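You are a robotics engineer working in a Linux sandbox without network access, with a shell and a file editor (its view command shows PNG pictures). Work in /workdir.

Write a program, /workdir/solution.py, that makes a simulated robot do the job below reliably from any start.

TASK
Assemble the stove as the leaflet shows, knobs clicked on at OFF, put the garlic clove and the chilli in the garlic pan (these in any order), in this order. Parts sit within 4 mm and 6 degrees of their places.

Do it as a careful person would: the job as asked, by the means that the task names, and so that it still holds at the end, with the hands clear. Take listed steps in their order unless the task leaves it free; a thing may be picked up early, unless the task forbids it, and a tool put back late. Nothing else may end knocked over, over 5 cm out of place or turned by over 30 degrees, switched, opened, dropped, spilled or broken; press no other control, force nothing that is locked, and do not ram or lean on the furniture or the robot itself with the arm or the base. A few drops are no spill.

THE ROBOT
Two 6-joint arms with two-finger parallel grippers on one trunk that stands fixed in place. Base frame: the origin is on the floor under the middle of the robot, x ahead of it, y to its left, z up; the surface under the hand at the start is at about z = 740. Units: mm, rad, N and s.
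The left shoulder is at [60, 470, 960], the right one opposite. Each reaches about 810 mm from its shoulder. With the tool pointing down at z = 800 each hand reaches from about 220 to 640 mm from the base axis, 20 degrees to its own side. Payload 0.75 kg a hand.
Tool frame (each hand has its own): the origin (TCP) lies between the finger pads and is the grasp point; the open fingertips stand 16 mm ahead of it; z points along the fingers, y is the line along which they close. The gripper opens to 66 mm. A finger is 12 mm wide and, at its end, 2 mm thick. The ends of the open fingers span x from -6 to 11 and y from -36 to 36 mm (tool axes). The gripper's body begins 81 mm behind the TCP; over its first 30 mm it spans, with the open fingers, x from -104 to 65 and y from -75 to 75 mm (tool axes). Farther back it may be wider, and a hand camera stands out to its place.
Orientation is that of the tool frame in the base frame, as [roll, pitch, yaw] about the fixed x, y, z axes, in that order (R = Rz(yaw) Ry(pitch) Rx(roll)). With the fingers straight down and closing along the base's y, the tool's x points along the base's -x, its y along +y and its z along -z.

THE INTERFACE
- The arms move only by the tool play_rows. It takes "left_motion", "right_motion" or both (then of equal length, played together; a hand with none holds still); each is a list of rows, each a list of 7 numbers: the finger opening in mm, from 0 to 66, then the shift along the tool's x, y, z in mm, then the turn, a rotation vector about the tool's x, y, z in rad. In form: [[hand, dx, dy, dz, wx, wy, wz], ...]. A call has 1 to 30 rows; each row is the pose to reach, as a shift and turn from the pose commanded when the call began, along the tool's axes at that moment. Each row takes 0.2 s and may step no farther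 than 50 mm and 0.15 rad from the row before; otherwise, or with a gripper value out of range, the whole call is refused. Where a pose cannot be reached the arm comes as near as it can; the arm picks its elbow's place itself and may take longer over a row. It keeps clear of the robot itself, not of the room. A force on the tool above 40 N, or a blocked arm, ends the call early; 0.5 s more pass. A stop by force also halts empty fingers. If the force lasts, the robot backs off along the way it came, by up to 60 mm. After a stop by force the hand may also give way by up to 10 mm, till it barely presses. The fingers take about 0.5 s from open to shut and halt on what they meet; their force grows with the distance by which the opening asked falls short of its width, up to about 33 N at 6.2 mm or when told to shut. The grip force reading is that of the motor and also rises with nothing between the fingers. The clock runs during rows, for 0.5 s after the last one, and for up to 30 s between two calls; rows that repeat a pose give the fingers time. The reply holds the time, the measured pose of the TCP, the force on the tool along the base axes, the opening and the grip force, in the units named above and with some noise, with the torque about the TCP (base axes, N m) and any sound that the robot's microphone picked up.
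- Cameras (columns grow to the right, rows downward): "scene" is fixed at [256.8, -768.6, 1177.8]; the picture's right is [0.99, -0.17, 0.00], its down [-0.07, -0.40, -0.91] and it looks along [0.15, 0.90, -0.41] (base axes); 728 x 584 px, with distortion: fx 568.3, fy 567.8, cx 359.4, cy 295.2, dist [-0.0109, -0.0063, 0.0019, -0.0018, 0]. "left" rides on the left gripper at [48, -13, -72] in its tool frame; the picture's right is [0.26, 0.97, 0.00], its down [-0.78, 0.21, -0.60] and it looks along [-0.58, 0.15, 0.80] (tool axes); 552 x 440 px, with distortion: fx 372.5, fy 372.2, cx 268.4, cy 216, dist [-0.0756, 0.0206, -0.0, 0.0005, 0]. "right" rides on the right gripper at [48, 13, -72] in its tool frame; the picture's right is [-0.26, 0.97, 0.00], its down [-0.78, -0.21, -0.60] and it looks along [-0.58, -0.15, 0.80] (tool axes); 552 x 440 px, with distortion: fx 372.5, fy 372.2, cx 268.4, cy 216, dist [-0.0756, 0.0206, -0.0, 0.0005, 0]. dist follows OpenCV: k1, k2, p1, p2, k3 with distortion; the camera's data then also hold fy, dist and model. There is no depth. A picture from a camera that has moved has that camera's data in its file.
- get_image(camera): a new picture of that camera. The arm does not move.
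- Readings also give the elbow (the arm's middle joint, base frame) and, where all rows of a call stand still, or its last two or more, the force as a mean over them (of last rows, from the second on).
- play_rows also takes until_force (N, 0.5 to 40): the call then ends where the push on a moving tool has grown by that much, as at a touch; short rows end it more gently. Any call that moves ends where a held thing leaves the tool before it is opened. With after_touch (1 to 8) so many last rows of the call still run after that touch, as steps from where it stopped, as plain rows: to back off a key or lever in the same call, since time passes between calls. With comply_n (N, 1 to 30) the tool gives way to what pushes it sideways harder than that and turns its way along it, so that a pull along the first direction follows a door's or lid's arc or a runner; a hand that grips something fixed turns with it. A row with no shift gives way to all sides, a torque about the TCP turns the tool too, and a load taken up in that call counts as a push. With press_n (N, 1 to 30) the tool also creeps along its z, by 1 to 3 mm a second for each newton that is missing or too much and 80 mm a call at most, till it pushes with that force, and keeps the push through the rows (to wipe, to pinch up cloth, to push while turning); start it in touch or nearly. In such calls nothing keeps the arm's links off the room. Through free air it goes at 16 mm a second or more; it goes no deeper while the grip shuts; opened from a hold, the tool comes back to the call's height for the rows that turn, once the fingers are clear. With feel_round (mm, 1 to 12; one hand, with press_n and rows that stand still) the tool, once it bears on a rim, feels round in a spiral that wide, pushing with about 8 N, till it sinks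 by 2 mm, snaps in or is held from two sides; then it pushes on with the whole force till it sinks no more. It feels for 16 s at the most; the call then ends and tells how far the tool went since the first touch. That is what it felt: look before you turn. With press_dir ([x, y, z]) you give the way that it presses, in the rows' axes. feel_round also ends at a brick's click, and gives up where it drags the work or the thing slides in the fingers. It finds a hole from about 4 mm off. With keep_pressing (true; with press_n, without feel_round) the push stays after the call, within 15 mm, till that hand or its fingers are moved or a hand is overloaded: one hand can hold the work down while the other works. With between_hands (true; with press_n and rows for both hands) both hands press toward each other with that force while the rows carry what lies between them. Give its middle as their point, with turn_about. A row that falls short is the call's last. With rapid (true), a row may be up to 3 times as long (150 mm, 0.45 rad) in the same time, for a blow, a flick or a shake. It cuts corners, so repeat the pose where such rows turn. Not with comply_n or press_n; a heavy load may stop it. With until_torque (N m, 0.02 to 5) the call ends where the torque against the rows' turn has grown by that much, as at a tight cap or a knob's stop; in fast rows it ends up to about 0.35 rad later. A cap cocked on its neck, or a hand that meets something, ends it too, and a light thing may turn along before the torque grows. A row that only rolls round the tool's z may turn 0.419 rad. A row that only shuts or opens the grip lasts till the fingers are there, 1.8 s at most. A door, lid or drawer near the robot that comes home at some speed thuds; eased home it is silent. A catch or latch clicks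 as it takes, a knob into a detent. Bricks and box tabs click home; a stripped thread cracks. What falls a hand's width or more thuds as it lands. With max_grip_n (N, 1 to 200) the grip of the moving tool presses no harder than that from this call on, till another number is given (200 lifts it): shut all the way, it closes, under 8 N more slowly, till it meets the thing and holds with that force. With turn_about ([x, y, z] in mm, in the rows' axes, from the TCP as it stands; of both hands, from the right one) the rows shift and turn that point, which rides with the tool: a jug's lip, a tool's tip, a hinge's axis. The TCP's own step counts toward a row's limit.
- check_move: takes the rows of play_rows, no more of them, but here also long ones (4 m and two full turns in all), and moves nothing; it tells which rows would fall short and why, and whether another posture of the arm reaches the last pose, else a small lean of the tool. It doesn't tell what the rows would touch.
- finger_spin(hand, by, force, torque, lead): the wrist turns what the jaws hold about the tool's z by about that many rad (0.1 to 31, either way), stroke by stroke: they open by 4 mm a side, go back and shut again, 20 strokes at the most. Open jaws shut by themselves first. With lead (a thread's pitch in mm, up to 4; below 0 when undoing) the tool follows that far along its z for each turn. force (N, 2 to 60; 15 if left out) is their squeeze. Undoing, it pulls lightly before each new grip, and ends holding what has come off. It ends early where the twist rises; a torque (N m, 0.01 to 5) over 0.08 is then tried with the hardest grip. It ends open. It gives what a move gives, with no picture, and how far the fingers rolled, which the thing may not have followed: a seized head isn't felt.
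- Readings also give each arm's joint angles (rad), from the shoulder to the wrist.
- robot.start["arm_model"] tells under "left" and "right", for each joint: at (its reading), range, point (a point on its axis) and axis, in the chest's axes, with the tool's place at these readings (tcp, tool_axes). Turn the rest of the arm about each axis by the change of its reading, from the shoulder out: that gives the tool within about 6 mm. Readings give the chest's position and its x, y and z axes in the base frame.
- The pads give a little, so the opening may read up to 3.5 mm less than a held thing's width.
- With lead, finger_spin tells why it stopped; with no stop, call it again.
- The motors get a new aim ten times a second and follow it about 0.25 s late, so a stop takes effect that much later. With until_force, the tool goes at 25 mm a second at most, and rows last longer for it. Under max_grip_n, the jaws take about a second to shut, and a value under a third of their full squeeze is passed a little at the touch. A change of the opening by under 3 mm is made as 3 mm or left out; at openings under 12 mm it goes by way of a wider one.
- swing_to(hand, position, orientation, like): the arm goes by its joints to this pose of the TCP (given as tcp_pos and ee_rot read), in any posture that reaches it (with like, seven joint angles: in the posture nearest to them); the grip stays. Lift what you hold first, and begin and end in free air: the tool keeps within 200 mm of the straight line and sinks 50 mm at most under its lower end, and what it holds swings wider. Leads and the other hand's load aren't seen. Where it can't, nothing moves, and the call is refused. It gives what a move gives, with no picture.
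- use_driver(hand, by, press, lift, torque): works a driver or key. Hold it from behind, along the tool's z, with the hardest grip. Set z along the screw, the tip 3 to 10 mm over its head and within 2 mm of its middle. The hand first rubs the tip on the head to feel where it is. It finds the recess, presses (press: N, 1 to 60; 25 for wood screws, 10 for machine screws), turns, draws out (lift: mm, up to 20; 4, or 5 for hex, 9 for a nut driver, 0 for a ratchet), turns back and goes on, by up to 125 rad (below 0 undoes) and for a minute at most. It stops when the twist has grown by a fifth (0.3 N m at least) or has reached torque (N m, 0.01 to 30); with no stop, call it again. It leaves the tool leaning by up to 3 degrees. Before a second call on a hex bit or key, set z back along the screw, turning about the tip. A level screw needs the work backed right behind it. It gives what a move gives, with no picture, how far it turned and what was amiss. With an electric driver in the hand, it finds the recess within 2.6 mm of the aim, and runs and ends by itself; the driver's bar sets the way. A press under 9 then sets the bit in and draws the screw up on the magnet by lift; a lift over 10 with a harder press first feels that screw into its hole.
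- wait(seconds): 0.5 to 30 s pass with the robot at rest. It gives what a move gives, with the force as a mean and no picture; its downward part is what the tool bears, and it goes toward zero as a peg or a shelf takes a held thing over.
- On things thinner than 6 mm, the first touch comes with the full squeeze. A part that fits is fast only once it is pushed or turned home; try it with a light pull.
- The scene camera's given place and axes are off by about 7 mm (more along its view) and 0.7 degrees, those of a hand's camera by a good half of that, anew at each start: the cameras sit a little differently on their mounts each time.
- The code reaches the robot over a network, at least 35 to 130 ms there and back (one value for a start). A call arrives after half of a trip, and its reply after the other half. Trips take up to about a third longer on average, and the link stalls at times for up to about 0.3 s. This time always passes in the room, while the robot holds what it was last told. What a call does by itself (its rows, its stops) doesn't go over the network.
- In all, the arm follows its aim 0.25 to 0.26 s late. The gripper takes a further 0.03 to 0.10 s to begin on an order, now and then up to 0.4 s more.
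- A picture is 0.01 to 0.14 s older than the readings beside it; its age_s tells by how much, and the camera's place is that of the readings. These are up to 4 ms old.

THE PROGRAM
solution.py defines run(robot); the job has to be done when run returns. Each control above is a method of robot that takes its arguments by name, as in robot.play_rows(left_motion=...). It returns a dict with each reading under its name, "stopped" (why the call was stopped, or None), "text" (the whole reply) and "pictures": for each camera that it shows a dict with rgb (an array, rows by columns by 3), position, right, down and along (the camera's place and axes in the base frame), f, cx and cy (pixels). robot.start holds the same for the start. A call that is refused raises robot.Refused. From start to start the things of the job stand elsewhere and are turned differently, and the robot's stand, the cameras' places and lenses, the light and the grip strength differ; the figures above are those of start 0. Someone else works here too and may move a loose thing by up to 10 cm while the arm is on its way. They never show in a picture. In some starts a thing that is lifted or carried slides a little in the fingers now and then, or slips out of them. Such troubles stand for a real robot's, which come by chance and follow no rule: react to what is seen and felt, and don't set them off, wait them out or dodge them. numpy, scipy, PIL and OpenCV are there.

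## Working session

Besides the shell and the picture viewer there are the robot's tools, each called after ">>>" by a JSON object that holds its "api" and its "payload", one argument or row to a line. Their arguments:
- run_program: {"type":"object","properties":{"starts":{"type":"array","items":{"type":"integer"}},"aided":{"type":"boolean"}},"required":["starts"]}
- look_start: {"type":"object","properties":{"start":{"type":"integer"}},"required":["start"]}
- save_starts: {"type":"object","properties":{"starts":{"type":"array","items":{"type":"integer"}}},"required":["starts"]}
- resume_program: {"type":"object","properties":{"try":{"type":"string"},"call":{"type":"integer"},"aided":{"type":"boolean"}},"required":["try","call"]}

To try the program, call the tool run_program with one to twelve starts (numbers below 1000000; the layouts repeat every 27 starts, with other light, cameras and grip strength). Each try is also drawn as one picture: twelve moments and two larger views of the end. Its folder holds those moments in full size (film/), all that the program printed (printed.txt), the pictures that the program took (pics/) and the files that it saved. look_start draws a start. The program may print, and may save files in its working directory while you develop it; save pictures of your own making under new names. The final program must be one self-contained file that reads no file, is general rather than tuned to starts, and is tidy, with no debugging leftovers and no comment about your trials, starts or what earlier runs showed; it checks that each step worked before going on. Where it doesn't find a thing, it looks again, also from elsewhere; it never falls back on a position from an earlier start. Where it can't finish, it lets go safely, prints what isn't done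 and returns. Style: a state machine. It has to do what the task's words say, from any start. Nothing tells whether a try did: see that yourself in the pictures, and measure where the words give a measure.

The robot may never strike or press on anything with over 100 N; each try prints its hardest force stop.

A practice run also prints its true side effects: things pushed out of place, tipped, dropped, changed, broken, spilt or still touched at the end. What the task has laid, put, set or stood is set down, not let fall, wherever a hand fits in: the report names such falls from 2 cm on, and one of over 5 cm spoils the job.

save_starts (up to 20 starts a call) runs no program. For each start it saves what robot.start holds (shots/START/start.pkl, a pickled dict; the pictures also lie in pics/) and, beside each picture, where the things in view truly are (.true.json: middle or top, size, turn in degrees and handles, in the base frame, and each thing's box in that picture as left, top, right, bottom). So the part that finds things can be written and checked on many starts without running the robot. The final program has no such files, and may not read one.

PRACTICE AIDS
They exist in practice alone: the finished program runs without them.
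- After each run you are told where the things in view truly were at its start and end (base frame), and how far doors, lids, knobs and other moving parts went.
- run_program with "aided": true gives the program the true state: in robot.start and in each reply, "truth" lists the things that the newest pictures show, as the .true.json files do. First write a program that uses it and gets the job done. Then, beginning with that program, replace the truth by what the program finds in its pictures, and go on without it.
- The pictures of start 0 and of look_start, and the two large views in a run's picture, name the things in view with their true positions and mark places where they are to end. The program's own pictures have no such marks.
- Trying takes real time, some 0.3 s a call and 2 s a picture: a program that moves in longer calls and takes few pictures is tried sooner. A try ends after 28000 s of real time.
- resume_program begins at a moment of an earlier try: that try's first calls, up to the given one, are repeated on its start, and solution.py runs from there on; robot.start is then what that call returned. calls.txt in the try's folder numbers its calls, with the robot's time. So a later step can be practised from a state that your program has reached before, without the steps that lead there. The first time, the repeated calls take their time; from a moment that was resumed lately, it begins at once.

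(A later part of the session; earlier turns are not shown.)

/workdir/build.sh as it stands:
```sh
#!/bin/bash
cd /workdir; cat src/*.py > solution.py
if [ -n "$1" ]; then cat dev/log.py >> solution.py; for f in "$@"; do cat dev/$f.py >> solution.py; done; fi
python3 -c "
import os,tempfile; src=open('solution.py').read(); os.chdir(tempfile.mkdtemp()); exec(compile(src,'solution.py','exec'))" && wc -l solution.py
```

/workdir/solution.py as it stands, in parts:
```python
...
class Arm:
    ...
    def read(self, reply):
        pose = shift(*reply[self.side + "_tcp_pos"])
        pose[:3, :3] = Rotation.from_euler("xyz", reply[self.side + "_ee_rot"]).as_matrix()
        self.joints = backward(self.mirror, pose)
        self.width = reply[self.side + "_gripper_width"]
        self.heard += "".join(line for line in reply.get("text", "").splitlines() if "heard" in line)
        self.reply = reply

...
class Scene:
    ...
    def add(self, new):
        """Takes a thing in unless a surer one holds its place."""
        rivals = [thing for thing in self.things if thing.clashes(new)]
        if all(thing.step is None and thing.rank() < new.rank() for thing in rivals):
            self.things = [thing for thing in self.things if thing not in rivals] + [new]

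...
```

```bash
cd /workdir; cat src/f_scene.py src/g_setup.py src/h_plan.py
```

```text
# ---------------------------------------------------------------- what stands where, and ways round it

HAND_BODY = np.r_[box_points((-30, 0, 33), np.linspace(-78, 78, 9), (-76, -105)),
                  box_points((47, 68), (-28, 0, 28), (-70, -97)),
                  box_points((-112, -85, -55), (-30, 0, 30), (-95, -140)),
                  box_points((-35, 35), (-35, 35), (-140, -180, -220))]
FINGER_BODY = np.array([(-2, 1, 14), (8, 1, 14), (3, 3, 14), (-8, 2, 0), (12, 2, 0), (3, 10, 0), (-15, 3, -20),
                        (16, 3, -20), (3, 19, -20), (-24, 4, -42), (28, 4, -42), (-20, 27, -42), (26, 27, -42)], float)


class Scene:
    """The things seen so far, in the stove's frame."""

    BODY = Solid(TOP_Z - 2, half=(HALF_DEPTH, HALF_WIDTH))
    SPINDLE = Solid(TOP_Z + 11, 3, at=(SPINDLE_X, SIDE_Y))
    PEDESTAL = Solid(868, half=(185, 900))
    LEAFLET_X, LEAFLET_LEAN = 400.0, 0.25

    def __init__(self):
        self.things, self.vacated = [], []
        self.to_base = np.eye(4)

    def add(self, new):
        """Takes a thing in unless a surer one holds its place."""
        rivals = [thing for thing in self.things if thing.clashes(new)]
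        if all(thing.step is None and thing.rank() < new.rank() for thing in rivals):
            self.things = [thing for thing in self.things if thing not in rivals] + [new]

    def admits(self, new):
        """Whether the thing could be resting there, and isn't a known one of about its size."""
        alike = (thing for thing in self.things if 0.6 < thing.kind.radius / new.kind.radius < 1.7)
        return (TABLE_Z - 8 < new.bottom() < self.floor(new.middle()) + 35
                and all(np.linalg.norm(thing.middle() - new.middle()) > 17 for thing in alike))

    def clearings(self, thing):
        """Level spots with room for the thing: the nearest that parts were taken from, and the stove's panel."""
        def clear(spots):
            return [spot for spot in spots if self.distance(circle(thing.kind.radius, 14) + spot, thing).min() > 8]

        return clear(sorted(self.vacated, key=lambda spot: np.linalg.norm(spot - thing.middle())))[:3] + clear([PANEL])

    def floor(self, point):
        """The height of the table, the stove or the parts on it at this spot."""
        fitted = copy.copy(self)
        fitted.things = [thing for thing in self.things if thing.step and thing.step.done]
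        column = np.array([(point[0], point[1], z) for z in np.arange(TABLE_Z, TABLE_Z + 160, 2.0)])
        return column[fitted.distance(column) <= 0, 2].max()

    def distance(self, points, but=None, closely=False):
        """How far each point is from the table, the stove and all known things but one."""
        folded = np.c_[points[:, 0], np.abs(points[:, 1]), points[:, 2]]
        in_well = np.linalg.norm(folded[:, :2] - [BURNER_X, SIDE_Y], axis=1) < 64
        distances = [points[:, 2] - TABLE_Z - 1, self.BODY.distance(points) + 24 * in_well,
                     self.SPINDLE.distance(folded), self.PEDESTAL.distance(apply(self.to_base, points)),
                     self.LEAFLET_X + self.LEAFLET_LEAN * (points[:, 2] - TABLE_Z) - points[:, 0]]
        low, high = points.min(0) - 40, points.max(0) + 40
        for thing in self.things:
            middle, size = thing.pose[:3, 3], thing.kind.radius + thing.kind.height
            if thing is not but and np.all(middle + size > low) and np.all(middle - size < high):
                distances.append(thing.distance(points, closely))
        return np.min(distances, axis=0)

    def room(self, tools, points, but=None, closely=False):
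        """The least room round these points of the tool frame at any of these poses."""
        return self.distance(np.concatenate([apply(tool, points) for tool in tools]), but, closely).min()


def fingers(opening):
    return np.concatenate(finger_pair(FINGER_BODY, opening))


def hand(opening):
    return np.r_[HAND_BODY, fingers(opening)]


def aimed(arm, target, distance, swing, pitch, row=-0.2):
    """Tool pose that shows the target from that far off, at that height in the picture."""
    toward = np.asarray(target) - arm.shoulder
    tool = turn(z=np.arctan2(toward[1], toward[0]) + swing) @ turn(y=-pitch) @ DOWN
    return moved(tool, target - apply(tool @ arm.calibration.mount, distance * unit(np.array([0, row, 1]))))


def viewpoint(arm, scene, target, distance, swing=0.0, pitch=-0.35, exposed=False):
    """The free and reachable pose for a look at the target that comes nearest to this swing and pitch.

    If the target is to be exposed, nothing known may stand in the line of sight.
    """
    choices = itertools.product((0, -0.4, 0.4, -0.8, 0.8), np.arange(-0.6, 0.95, 0.1), (1, 1.2, 1.45, 1.75, 0.85))
    for more, tilt, scale in sorted(choices, key=lambda c: abs(c[0]) + 1.5 * abs(c[1] - pitch) + 2 * abs(c[2] - 1)):
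        pose = aimed(arm, target, distance * scale, swing + more, tilt)
        if arm.reaches(pose) and pose[2, 3] > TABLE_Z + 85 and scene.room([pose], hand(OPEN)) > 30:
            sight = np.linspace(target, (pose @ arm.calibration.mount)[:3, 3], 30)
            room = scene.distance(sight, closely=True)
            if not exposed or room[4:].min() > min(room[0], 14) - 2:
                return pose
    return None


def route(arm, scene, goal, load, clearance):
    """Poses that lead to the goal: up as far as need be, across, with a load straight if that can be, and down."""
    start, points, pace = arm.pose, hand(max(arm.width, arm.opening)), 0.6 if load else 1.0
    if load:
        points = np.r_[points, apply(inverse(start) @ load.pose, load.kind.corners)]
    best, most = None, -np.inf
    for height in min(start[2, 3], goal[2, 3]) + np.arange(0, 260, 12):
        ends = [moved(pose, (0, 0, max(0.0, height - pose[2, 3]))) for pose in (start, goal)]
        first, last = arm.joints_near(ends[0], arm.joints), arm.joints_near(ends[1], arm.joints_for(goal))
        count = int(np.max(np.abs(last - first) / [0.07, 0.08, 0.1, 0.12, 0.12, 0.13]) / pace) + 2
        across = [arm.drift @ arm.calibration.tool(joints) for joints in np.linspace(first, last, count)]
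        if load:
            line = np.linspace(across[0][:3, 3], across[-1][:3, 3], count)
            straight = [moved(pose, point - pose[:3, 3]) for pose, point in zip(across, line)]
            across = straight if all(map(arm.reaches, straight)) else across
        room = scene.room(across, points, load)
        if room > most:
            best, most = across, room
        if room >= clearance:
            break
    return arm.line(start, best[0], 22 * pace)[:-1] + best + arm.line(best[-1], goal, 20 * pace)


# ---------------------------------------------------------------- finding the stove and calibrating the arms on it

def match_fingers(pictures, side):
    """The camera's pose in the tool frame, from the outline of the open fingers in several pictures."""
    brightest = dict(pictures[0], rgb=np.max([picture["rgb"] for picture in pictures], axis=0))
    return View(brightest, MOUNTS[side]).locate(finger_edges(OPEN), (3.5, 2.5, 4, 0.004, 0.004, 0.004), (35, 25, 16, 8, 4, 2))


def locate_roughly(view, stove):
    """Locates the camera in the stove's frame, given a rough pose of the stove."""
    view = copy.copy(view)
    view.pose = inverse(stove) @ view.pose
    return view.locate(STOVE, (20, 20, 15, 0.08, 0.08, 0.08), (30, 20, 12, 6, 3, 2))


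def evidence(match):
    return match.seen * (match.found - 0.5)


def find_stove(views):
    """The stove's pose that the views agree on best, or None."""
    best, least = None, 0.2
    for view in views:
        eye, along = view.pose[:3, 3], view.pose[:3, 2]
        middle = eye + along * (TOP_Z - eye[2]) / along[2]
        for stove in view.search(STOVE[::2], (middle[0], middle[1], 0), 330, headings(np.arange(-4, 5) / 10), 7, 6, 0.15):
            total = sum(max(0, evidence(locate_roughly(other, stove))) for other in views)
            if total > least:
                best, least = stove, total
    return best


def sight_stove(view, trusted):
    """Locates the camera by the bare stove, or gives None; unless its pose is trusted, the stove is sought."""
    if trusted:
        match = view.locate(STOVE, (5, 5, 5, 0.02, 0.02, 0.02), (12, 6, 3, 2))
    else:
        stoves = [np.eye(4)] + view.search(STOVE[::2], (0, 0, 0), 70, headings((-0.08, 0, 0.08)), 6, 3, 0.1)
        match = max((locate_roughly(view, stove) for stove in stoves), key=evidence)
    return match if match.seen > 0.1 and match.found > 0.7 else None


def calibrate(arm, shots):
    """Fits the arm's calibration to (picture, joints) pairs; tells how many of them show the stove."""
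    arm.calibration.finger_match = match_fingers([picture for picture, _ in shots], arm.side)
    for trusted in (False, True):
        matches = [(joints, sight_stove(arm.view(picture, joints), trusted)) for picture, joints in shots]
        sightings = [(joints, match) for joints, match in matches if match]
        arm.calibration.solve(sightings)
    return len(sightings)


CALIBRATION_VIEWS = {
    "left": [((35, -130), 260, 0.7, -0.2), ((-60, -130), 230, -0.5, -0.5), ((20, -130), 230, 0.0, 0.35),
             ((0, 0), 300, -1.2, -0.1), ((35, 130), 250, 1.2, -0.3), ((35, 130), 250, -0.3, 0.4),
             ((-40, 130), 280, 0.0, -0.6), ((0, 100), 280, 2.0, -0.2), ((0, -100), 280, 2.6, 0.2),
             ((0, -100), 280, -2.6, -0.1)],
    "right": [((-40, -170), 330, 0.0, 0.1), ((-100, -190), 230, 0.5, 0.3), ((20, -170), 300, -0.6, 0.4),
              ((-90, -200), 220, -0.3, 0.6), ((0, -160), 350, 0.9, 0.2), ((-120, -220), 260, 0.0, -0.2),
              ((35, -150), 300, 0.2, 0.75), ((-50, -160), 280, 2.6, 0.2), ((-50, -160), 280, 2.0, -0.2),
              ((-50, -160), 280, -2.6, -0.1)]}


# ---------------------------------------------------------------- the leaflet's steps, and who carries what

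class Place:
    """Where a part is set down. It engages from the height entry on; it is let go at the height gap, or in touch.

    The overlap is how far a finger then lies under it.
    """

    def __init__(self, pose, entry=0.0, gap=None, overlap=0.0, clicks=False, tolerance=2.8, angle=0.075):
        self.pose, self.entry, self.gap, self.overlap, self.clicks = pose, entry, gap, overlap, clicks
        self.tolerance, self.angle, self.exact = tolerance, angle, tolerance < 5

    def equals(self, kind):
        """All poses of such a part that count as this one."""
        period = kind.period or ROUND[1]
        return [self.pose @ turn(z=yaw) for yaw in np.arange(0, 2 * np.pi - 0.01, period)]

    def misfit(self, thing):
        """How far the thing's foot, or the middle of its length, is off, as a share of what is allowed."""
        twist = wrap(heading(thing.pose) - heading(self.pose), thing.kind.period) if thing.kind.period else 0.0
        offsets = apply(thing.pose - self.pose, [(0, 0, 0), (thing.kind.focus[0], 0, 0)])
        return max(np.hypot(*offsets.T[:2]).max() / self.tolerance, np.hypot(twist, lean(thing.pose)) / self.angle,
                   abs(offsets[0, 2]) / (3.2 if self.exact else self.tolerance))


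class Step:
    """One part to be brought to one of its places, if need be by way of a depot that both arms reach."""

    def __init__(self, name, kind, places, depots=()):
        self.name, self.kind, self.places, self.depots = name, kind, places, depots
        self.thing, self.tries, self.nudges, self.picks = None, 0, 0, []
        self.done = self.confirmed = self.clicked = self.reviewed = False

    def covers(self, other):
        here, there = self.places[0].pose[:3, 3], other.places[0].pose[:3, 3]
        return np.hypot(*(here - there)[:2]) < 5 and self.kind.radius > other.kind.radius

    def misfit(self, thing):
        return min(place.misfit(thing) for place in self.places)


def loose(x, y, z, yaws=(0.0,), gap=None):
    return [Place(upright(x, y, z, yaw), gap=gap, tolerance=14.0, angle=np.inf) for yaw in yaws]


def leaflet():
    """The steps in their order."""
    def burner(side, z, yaw=0.0):
        return upright(BURNER_X, side * SIDE_Y, z, yaw)

    sides = {LARGE: "large", SMALL: "small"}
    panel = loose(*PANEL)
    steps = [Step(f"drip bowl in the {name} well", BOWL, [Place(burner(side, BOWL_Z), 26, 13.5, 12, tolerance=3.3)],
                  loose(-32, -197, FRAME_Z)) for side, name in sides.items()]
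    steps += [Step(f"{kind.name} on its jet", kind, [Place(burner(side, HEAD_Z), TOP_Z - HEAD_Z)], panel)
              for side, kind in ((LARGE, LARGE_HEAD), (SMALL, SMALL_HEAD))]
    steps += [Step(f"{kind.name} on its head", kind, [Place(burner(side, CAP_Z), 7)], panel)
              for side, kind in ((LARGE, LARGE_CAP), (SMALL, SMALL_CAP))]
    steps += [Step(f"pan support over the {name} burner", SUPPORT, [Place(burner(side, TOP_Z), 6, tolerance=3.3)])
              for side, name in sides.items()]
    steps += [Step(f"knob on the {name} burner's spindle", KNOB,
                   [Place(upright(SPINDLE_X, side * SIDE_Y, TOP_Z + 1), 10, clicks=True, tolerance=4.0)],
                   loose(-102, -200, TOP_Z, ROUND)) for side, name in sides.items()]
    steps.append(Step("spoon in its rest", SPOON, [Place(upright(0, 0, TOP_Z + 1), 7)],
                      loose(-30, -178, GRATE_Z, [1.3])))
    steps.append(Step("pan on the small burner", PAN, [Place(burner(SMALL, GRATE_Z, np.radians(-125)), 30, 0.5)],
                      loose(BURNER_X, -SIDE_Y, GRATE_Z, ROUND)))
    steps += [Step(f"{kind.name} in the pan", kind,
                   [Place(burner(SMALL, GRATE_Z + 3, yaw) @ shift(0, aside), gap=4.0, tolerance=22.0, angle=np.inf)
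                    for yaw in ROUND for aside in (-20, 20)], loose(-120, -185, TOP_Z, ROUND, gap=1.0))
              for kind in (GARLIC, CHILLI)]
    return steps


BACK, PUSH_GAPE = 45.0, 34.0
AWKWARD = 2.2
TWISTS = (0.0, 0.45, -0.45, 0.9, -0.9, 1.25, -1.25)


class Move:
    """An arm, its grasp in the thing's frame, and the place and pose that it brings the thing to.

    Fingers that come at the thing askew turn it by the twist as they close.
    """

    def __init__(self, cost, arm, grasp, place, goal, twist=0.0):
        self.cost, self.arm, self.grasp, self.place, self.goal = cost, arm, grasp, place, goal
        self.twist, self.pick = twist, turn(z=twist) @ grasp
        self.pivot = apply(grasp, (0, 0, 5))
        self.across = unit(self.pivot * [-1, -1, 0])

    def droop(self, held):
        """By how much a thing that is held so has sunk on the side away from the pinch."""
        return np.arcsin((self.grasp @ held)[:3, 2] @ self.across)

    def drooping(self, held, droop):
        """The held pose after the thing has rocked on the pads to this droop."""
        return held @ rocked(self.pivot, self.across, droop - self.droop(held))


def effort(arm, scene, thing, pose, tool, twist=0.0):
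    """How awkward this tool pose is, with the thing at that pose; infinite if the arm can't take it."""
    tools = [tool, tool @ shift(z=-BACK)]
    postures = np.array([arm.joints_for(each) for each in (tool, tools[-1], moved(tool, (0, 0, 60)))])
    if not all(within_limits(joints) for joints in postures) or np.ptp(postures[:, 5]) > 2:
        return np.inf
    there = Thing(thing.kind, pose)
    body = min(scene.room(tools, HAND_BODY, thing), there.distance(apply(tool, HAND_BODY)).min())
    way_in = [tool @ shift(z=-back) for back in (0, 7, 14, 25, BACK)]
    graze = -scene.room(way_in, fingers(thing.kind.opening(twist)), thing, True)
    if body < 7 or graze > 5:
        return np.inf
    margin = np.minimum(postures - JOINT_LOW, JOINT_HIGH - postures).min()
    return (lean(tool @ DOWN) + 0.06 / (margin + 0.06) + 0.08 * np.abs(postures[0, [3, 5]]).sum() + 8 / body
            + (graze > 0) * (2 + graze))


def drawback(arm, kind, grasp):
    """What speaks against a grasp wherever it is used: a long lever, much droop or a poor view of the thing."""
    if kind.hang:
        return 3 * max(0, 0.5 - slope_of(grasp)) + 0.04 * max(0, 84 - (grasp @ arm.calibration.mount)[2, 3])
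    return 0.01 * np.linalg.norm(grasp[:2, 3]) * (kind is SPOON)


def repetition(arm, tool, tried):
    """What speaks against a tool pose that is like those (arm, pose) pairs that have been tried before."""
    return 0.4 * sum(other is arm and np.abs(tool - pose)[:3, :3].max() < 0.25 for other, pose in tried)


def best_move(arm, scene, thing, start, places, tried=(), twist=0.0):
    """The least awkward way for this arm to bring the thing from start to one of the places, or None."""
    start = start @ turn(z=twist)
    picks = sorted((effort(arm, scene, thing, start, start @ grasp, twist) + drawback(arm, thing.kind, grasp)
                    + repetition(arm, start @ grasp, tried), k) for k, grasp in enumerate(thing.kind.grasps))
    goals = [(place, goal) for place in places for goal in place.equals(thing.kind)
             if scene.room([goal], thing.kind.corners + [0, 0, 4], thing) > 0 or len(places) == 1]
    best = None
    for rank, (cost, k) in enumerate(picks):
        if cost == np.inf or best and (cost > best.cost - 0.2 or rank * len(goals) > 250):
            break
        grasp = thing.kind.grasps[k]
        posture, slant = arm.joints_for(start @ grasp), max(0, lean(grasp @ DOWN) - 0.2) * (not thing.kind.hang)
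        for place, goal in goals:
            last = moved(goal, (0, 0, place.gap or 0))
            total = (cost + effort(arm, scene, thing, last, last @ grasp)
                     + 0.12 * np.abs(arm.joints_for(goal @ grasp) - posture)[3:].sum() + 3 * slant * place.exact)
            if total < (best.cost if best else np.inf):
                best = Move(total, arm, grasp, place, goal, twist)
    return best


def righting(arm, scene, thing, spots, tried):
    """The move by which this arm best turns a toppled thing toward upright and sets it on a spot, or None."""
    kind, options, best = thing.kind, [], None
    for tilt in np.arange(-np.pi, np.pi, 0.1):
        picks = []
        for way in ROUND:
            tool = thing.pose @ upright(0, 0, kind.waist, way) @ pinch((0, 0, 0), 8, tilt)
            short = max(0, thing.bottom() + 0.5 - apply(tool, fingers(kind.gape))[:, 2].min()) / max(-tool[2, 2], 1e-3)
            if short < 8 and tool[2, 2] < -0.55:
                tool = tool @ shift(z=-short)
                picks.append((effort(arm, scene, thing, thing.pose, tool) + repetition(arm, tool, tried)
                              + 2 * slope_of(tool) + 0.05 * short, inverse(thing.pose) @ tool))
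        if not picks:
            continue
        cost, grasp = min(picks, key=lambda pick: pick[0])
        for slant in np.arange(-1.4, 1.45, 0.1):
            pose = turn(y=slant) @ DOWN @ inverse(grasp)
            pose[:3, 3] -= np.r_[apply(pose, (0, 0, kind.waist))[:2], apply(pose, kind.corners)[:, 2].min()]
            options.append((cost + 2.5 * lean(pose) + 3 * (lean(pose) > kind.tipping), abs(slant), grasp, pose))
    for cost, slant, grasp, pose in sorted(options, key=lambda option: option[0] + option[1]):
        if cost + slant + 0.3 >= (best.cost if best else np.inf):
            break
        for spot, yaw in itertools.product(spots, ROUND[::2]):
            goal = upright(*spot, yaw) @ pose
            may_roll_off = spot[2] == TOP_Z and lean(pose) > kind.tipping
            total = cost + effort(arm, scene, thing, goal, goal @ grasp) + may_roll_off
            if total < (best.cost if best else np.inf):
                best = Move(total, arm, grasp, Place(goal, tolerance=np.inf), goal)
    return best


def best_push(arm, scene, thing, goal):
    """The first and the last tool pose and the direction of a push toward the goal, on the rim or the handle; or None."""
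    twist = wrap(heading(thing.pose) - heading(goal)) * (thing.kind is PAN)
    offset = apply(inverse(goal), thing.pose[:3, 3])[:2]
    bearing = np.arctan2(offset[1], offset[0])
    touches = [(apply(turn(z=way), thing.kind.rim), way) for way in bearing + np.array([0, -0.4, 0.4])
               if thing.kind is not PAN or abs(wrap(way)) > 0.3]
    if abs(twist) * thing.kind.focus[0] > np.hypot(*offset):
        touches = [(HANDLE_SIDE * [1, np.sign(twist), 1], np.sign(twist) * np.pi / 2)] if abs(twist) < 0.4 else []
    unturned = thing.pose if thing.kind is PAN else thing.pose @ turn(z=heading(goal) - heading(thing.pose))
    for spot, way in touches:
        outward, pushes = turn(z=way)[:3, 0], []
        for grasp in pinches(spot - outward * PUSH_GAPE / 2, spot[2] - 4, (way - np.pi / 2, way + np.pi / 2), TILTS):
            start = moved(goal @ grasp, apply(unturned, spot + 4 * outward) - apply(goal, spot))
            pushes.append((effort(arm, scene, thing, thing.pose, start), start, goal @ grasp))
        cost, start, end = min(pushes, key=lambda push: push[0])
        if cost < np.inf:
            return start, end, -goal[:3, :3] @ outward
    return None


def cheapest(moves):
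    return min(filter(None, moves), key=lambda move: move.cost, default=None)


def plan(arms, scene, step, thing):
    """The next move for the step, or None: straight to its place, to a depot from which the left arm goes on, or,
    for a light thing that is hemmed in, to a clearing."""
    def move_to(places):
        return cheapest(best_move(arm, scene, thing, thing.pose, places, step.picks, twist) for arm in arms)

    spots = scene.clearings(thing)
    if thing.kind.waist:
        return cheapest(righting(arm, scene, thing, spots, step.picks) for arm in arms)
    for twist in TWISTS if thing.kind.light else TWISTS[:1]:
        best = move_to(step.places)
        for depot in [depot for depot in step.depots if not best or best.cost > AWKWARD and depot.misfit(thing) > 1]:
            move = move_to([depot])
            onward = move and best_move(arms[0], scene, thing, depot.pose, step.places)
            if onward:
                move.cost = max(move.cost, onward.cost) + 0.8
                best = cheapest([best, move])
        if not best and thing.kind.light:
            best = move_to([place for spot in spots for place in loose(*spot, ROUND, 1.0) if place.misfit(thing) > 1])
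        if best:
            return best
    return None
```

```bash
cd /workdir; ./build.sh; awk 'length>120 {print FILENAME":"FNR": "length}' src/*.py; python - <<'E'
import ast,re,collections
src=open('/workdir/solution.py').read()
t=ast.parse(src)
defs=set()
for n in ast.walk(t):
    if isinstance(n,(ast.FunctionDef,ast.ClassDef)): defs.add(n.name)
    if isinstance(n,ast.Name) and isinstance(n.ctx,ast.Store): defs.add(n.id)
    if isinstance(n,ast.Attribute) and isinstance(n.ctx,ast.Store): defs.add(n.attr)
    if isinstance(n,ast.arg): defs.add(n.arg)
loads=collections.Counter()
for n in ast.walk(t):
    if isinstance(n,ast.Name) and isinstance(n.ctx,ast.Load): loads[n.id]+=1
    if isinstance(n,ast.Attribute) and isinstance(n.ctx,ast.Load): loads[n.attr]+=1
print([d for d in defs if not loads[d]])
# unused locals
for f in ast.walk(t):
    if isinstance(f,ast.FunctionDef):
        st={n.id for n in ast.walk(f) if isinstance(n,ast.Name) and isinstance(n.ctx,ast.Store)}|{a.arg for a in f.args.args}
        ld={n.id for n in ast.walk(f) if isinstance(n,ast.Name) and isinstance(n.ctx,ast.Load)}
        u=st-ld-{'_','self'}
        if u: print(f.name,u)
E
cat dev/trace.py | head -120
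```

```text
1948 solution.py
src/b_vision.py:214: 121
src/d_arm.py:149: 121
src/e_parts.py:154: 125
src/e_parts.py:292: 121
src/e_parts.py:297: 122
src/e_parts.py:299: 127
src/e_parts.py:300: 127
src/e_parts.py:301: 123
src/e_parts.py:302: 135
src/g_setup.py:8: 126
src/g_setup.py:28: 122
src/h_plan.py:186: 122
src/i_job.py:176: 122
src/i_job.py:190: 123
['finish', 'review', 'carry', '_', 'release', 'click', 'set_down', 'approach', 'seek', '__add__', 'check', '__getitem__', 'survey', 'recover']
def P(T, ref=None):
    p = T[:3, 3] - (ref[:3, 3] if ref is not None else 0); t = np.degrees(T[:2, 2])
    return "(%.1f %.1f %.1f|%.1f %.1f %.0f)" % (*p, *t, np.degrees(wrap(heading(T) - (heading(ref) if ref is not None else 0))))
STOVE_T = []
def true_of(thing):
    out = []
    for t in ROBOT.truth or []:
        if t["name"] == "table stove body" and not STOVE_T: STOVE_T.append(upright(*t["centre"][:2], 0, np.radians(t["yaw"] + 90)))
    for t in ROBOT.truth or []:
        if STOVE_T and t["name"] == ("pan" if thing.kind.name == PAN.name else thing.kind.name):
            p = apply(inverse(STOVE_T[0]), t.get("centre", t.get("top"))); out.append((np.linalg.norm(p - thing.middle()), "T(%.0f %.0f %.0f|%s %.0f)" % (*p, t.get("tilt", ""), t["yaw"] - np.degrees(heading(STOVE_T[0])))))
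    return min(out)[1] if out else ""
def wrapm(name, after):
    f = getattr(Job, name)
    def g(self, *a, **k):
        n = ROBOT.n + 1
        try: r = f(self, *a, **k)
        except (Stopped, ROBOT.Refused) as e: note("#%d" % ROBOT.n, name, "EXC", repr(e)[:200]); raise
        after(self, n, r, *a); return r
    setattr(Job, name, g)
def snap(self, tag, thing=None):
    LOG.append(dict(t="mark", n=ROBOT.n, tag=tag, kind=thing.kind.name if thing else None, guise=thing and [g is thing.kind for g in thing.kind.guises].index(True), pose=thing.pose.copy() if thing else None, held=self.held))
SNAPS = {}
def _plan(self, n, r):
    m = self.move
    if r is State.APPROACH: note("#%d t=%.0f PLAN %s try %d %s cost %.1f tilt %.0f from %s to %s" % (ROBOT.n, ROBOT.clock, self.step.name, self.step.tries, m.arm.side, m.cost, np.degrees(lean(self.step.thing.pose @ m.grasp @ DOWN)), P(self.step.thing.pose), P(m.goal)), "TWIST %.1f" % m.twist if m.twist else "")
    else: note("#%d PLAN ->" % ROBOT.n, r, self.step and self.step.name)
wrapm("plan", _plan)
wrapm("survey", lambda s, n, r: note("SURVEY", [k.name for k in s.missing()], "; ".join("%s %.2f%s %s" % (t.kind.name, t.merit, "" if t.headed else "?", P(t.pose)) for t in s.scene.things)))
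wrapm("calibrate", lambda s, n, r: [note("CAL", a.side, a.calibration.errors[:6] * 1e3, a.calibration.errors[18:21], P(inverse(a.calibration.foot))) for a in s.arms])
def _look(s, n, v, *a):
    [e for e in LOG if e["t"] == "view"][-1].update(pose=v.pose); s._d = "d%s" % (s.arm.pose[:3, 3] - s.arm.calibration.tool(s.arm.joints)[:3, 3]); true_of(Thing(BOWL, np.eye(4)))
wrapm("look", _look)
_near = Kind.near
def near(self, view, frame, pose, spread, *a):
    r = _near(self, view, frame, pose, spread, *a); LOG.append(dict(t="near", n=view.n, kind=self.name, guise=[g is self for g in self.guises].index(True), frame=frame, pose=pose, spread=spread, out=r.pose, merit=r.merit)); SNAPS["m"] = r.merit; return r
Kind.near = near
def _track(s, n, r, view, thing, *a):
    note("   #%d track" % ROBOT.n, s._d, "%.2f%s %s was %s" % (r.merit, "" if r.headed else "?", P(r.pose), P(thing.pose, r.pose)) if r else "NONE %.2f " % SNAPS["m"] + P(thing.pose), true_of(thing)); snap(s, "track", r or thing)
wrapm("track", _track)
wrapm("sight_load", lambda s, n, r: (note("   #%d load" % ROBOT.n, s._d, "%.2f" % SNAPS["m"], "" if SNAPS["m"] > SURE else "UNSEEN", "slid", P(s.move.grasp @ s.held), "at", P(s.load().pose), true_of(s.step.thing), "w", s.arm.width), snap(s, "load", s.step.thing)))
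wrapm("grasp", lambda s, n, r: note("   #%d grasp" % ROBOT.n, r.name, "w", s.arm.width, s.arm.reply[s.arm.side + "_grasp_force"], P(s.move.grasp @ s.held) if s.held is not None else "MISSED"))
wrapm("bring", lambda s, n, r, h, *a: note("     #%d bring %.0f:" % (ROBOT.n, h), P(s.arm.pose @ s.resting(), s.move.goal), s.arm.reply[s.arm.side + "_contact_force"]))
wrapm("push", lambda s, n, r, h, *a: note("     #%d push %.0f:" % (ROBOT.n, h), P(s.arm.pose @ s.resting(), s.move.goal), s.arm.reply[s.arm.side + "_contact_force"]))
wrapm("check", lambda s, n, r: note("   CHECK", "done" if s.step.done else "FAILED " + r.name, "%.2f" % s.step.misfit(s.step.thing)))
for _n in ("seek", "recover", "review", "centre", "try_again"): wrapm(_n, lambda s, n, r, _n=_n: note("#%d" % n, _n.upper(), r.name, s.step and s.step.thing and P(s.step.thing.pose)))
def D(t): return "g%d %.2f%s mid(%.0f %.0f %.0f) lean %.0f" % ([g is t.kind for g in t.kind.guises].index(True), t.merit, "" if t.headed else "?", *t.middle(), np.degrees(lean(t.pose)))
wrapm("examine", lambda s, n, r, g: (note("  #%d EXAMINE" % n, D(g), "->", r and D(r), true_of(r or g)), snap(s, "examine", r or g)))
for _n in ("travel",): wrapm(_n, lambda *a: None)
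_follow = Arm.follow
def follow(self, poses, free=True, **k):
    r = _follow(self, poses, free, **k); miss = self.pose[:3, 3] - poses[-1][:3, 3]
    force = self.calibration.foot[:3, :3] @ self.reply[self.side + "_contact_force"]
    LOG.append(dict(t="follow", n=ROBOT.n, free=free, ok=r, miss=miss, force=force))
    if not r: note("  #%d blocked" % ROBOT.n, miss, force)
    return r
Arm.follow = follow
def main(robot):
    job = Job(robot); tweak(job); job.run()
def tweak(job): pass
def run(robot): dev(main, robot)
wrapm("relocate", lambda s, n, r: note("#%d RELOCATE" % n, r, P(inverse(s.arms[0].calibration.origin))))
wrapm("look", lambda s, n, r, *a: None)
GOALS = {"drip bowl": [(35, 130, 805), (35, -130, 805)], "large burner head": [(35, 130, 807)], "small burner head": [(35, -130, 807)], "large burner cap": [(35, 130, 827)], "small burner cap": [(35, -130, 827)],
         "pan support": [(35, 130, 827, 0, 90), (35, -130, 827, 0, 90)], "stove knob": [(-104, 130, 823, 0, 360), (-104, -130, 823, 0, 360)], "stirring spoon": [(0, 0, 816, 0, 360)], "pan": [(35, -130, 848, -35, 360)],
         "garlic clove": [(35, -130, 856)], "chilli": [(35, -130, 856)]}
def judge():
    ROBOT.get_image(camera="scene"); last = {}
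    for e in LOG:
        if e["t"] == "call":
            now = {}
            for t in e["o"].get("truth") or []: now.setdefault(t["name"], []).append(t)
            for name, ts in now.items():
                c = lambda t: np.array(t.get("centre", t.get("top")))
                old = sorted(last.get(name, []), key=lambda o: -min(np.linalg.norm(c(o) - c(t)) for t in ts))
                last[name] = (ts + old)[:max(len(ts), len(GOALS.get(name, [0])))]
    if not last: return
    b = last["table stove body"][0]; S = upright(*b["centre"][:2], 0, np.radians(b["yaw"] + 90)); bad = []; worst = 0
    for name, goals in GOALS.items():
        for g in goals:
            d, t = min(((apply(inverse(S), t.get("centre", t.get("top"))) - g[:3], t) for t in last.get(name, [])), key=lambda a: np.linalg.norm(a[0]), default=(np.ones(3) * 999, {}))
            yaw = wrap(t.get("yaw", 0) - b["yaw"] - g[3], g[4]) if len(g) > 3 else 0
            food = name in ("garlic clove", "chilli"); off = np.linalg.norm(d) if not food else max(np.hypot(*d[:2]) / 14, abs(d[2]) / 2); worst = max(worst, off * (not food))
            if off > 4 or not food and np.hypot(yaw, t.get("tilt") or 0) > 6: bad.append("%s %s yaw %.0f tilt %s" % (name, d.round(), yaw, t.get("tilt")))
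    note("JUDGE", "BAD " + "; ".join(bad) if bad else "OK", "worst %.1f" % worst, "stove", apply(inverse(STOVE_T[0]), b["centre"])[:2], "t=%.0f" % ROBOT.clock)
def main(robot):
    job = Job(robot); tweak(job); job.run(); judge()
```

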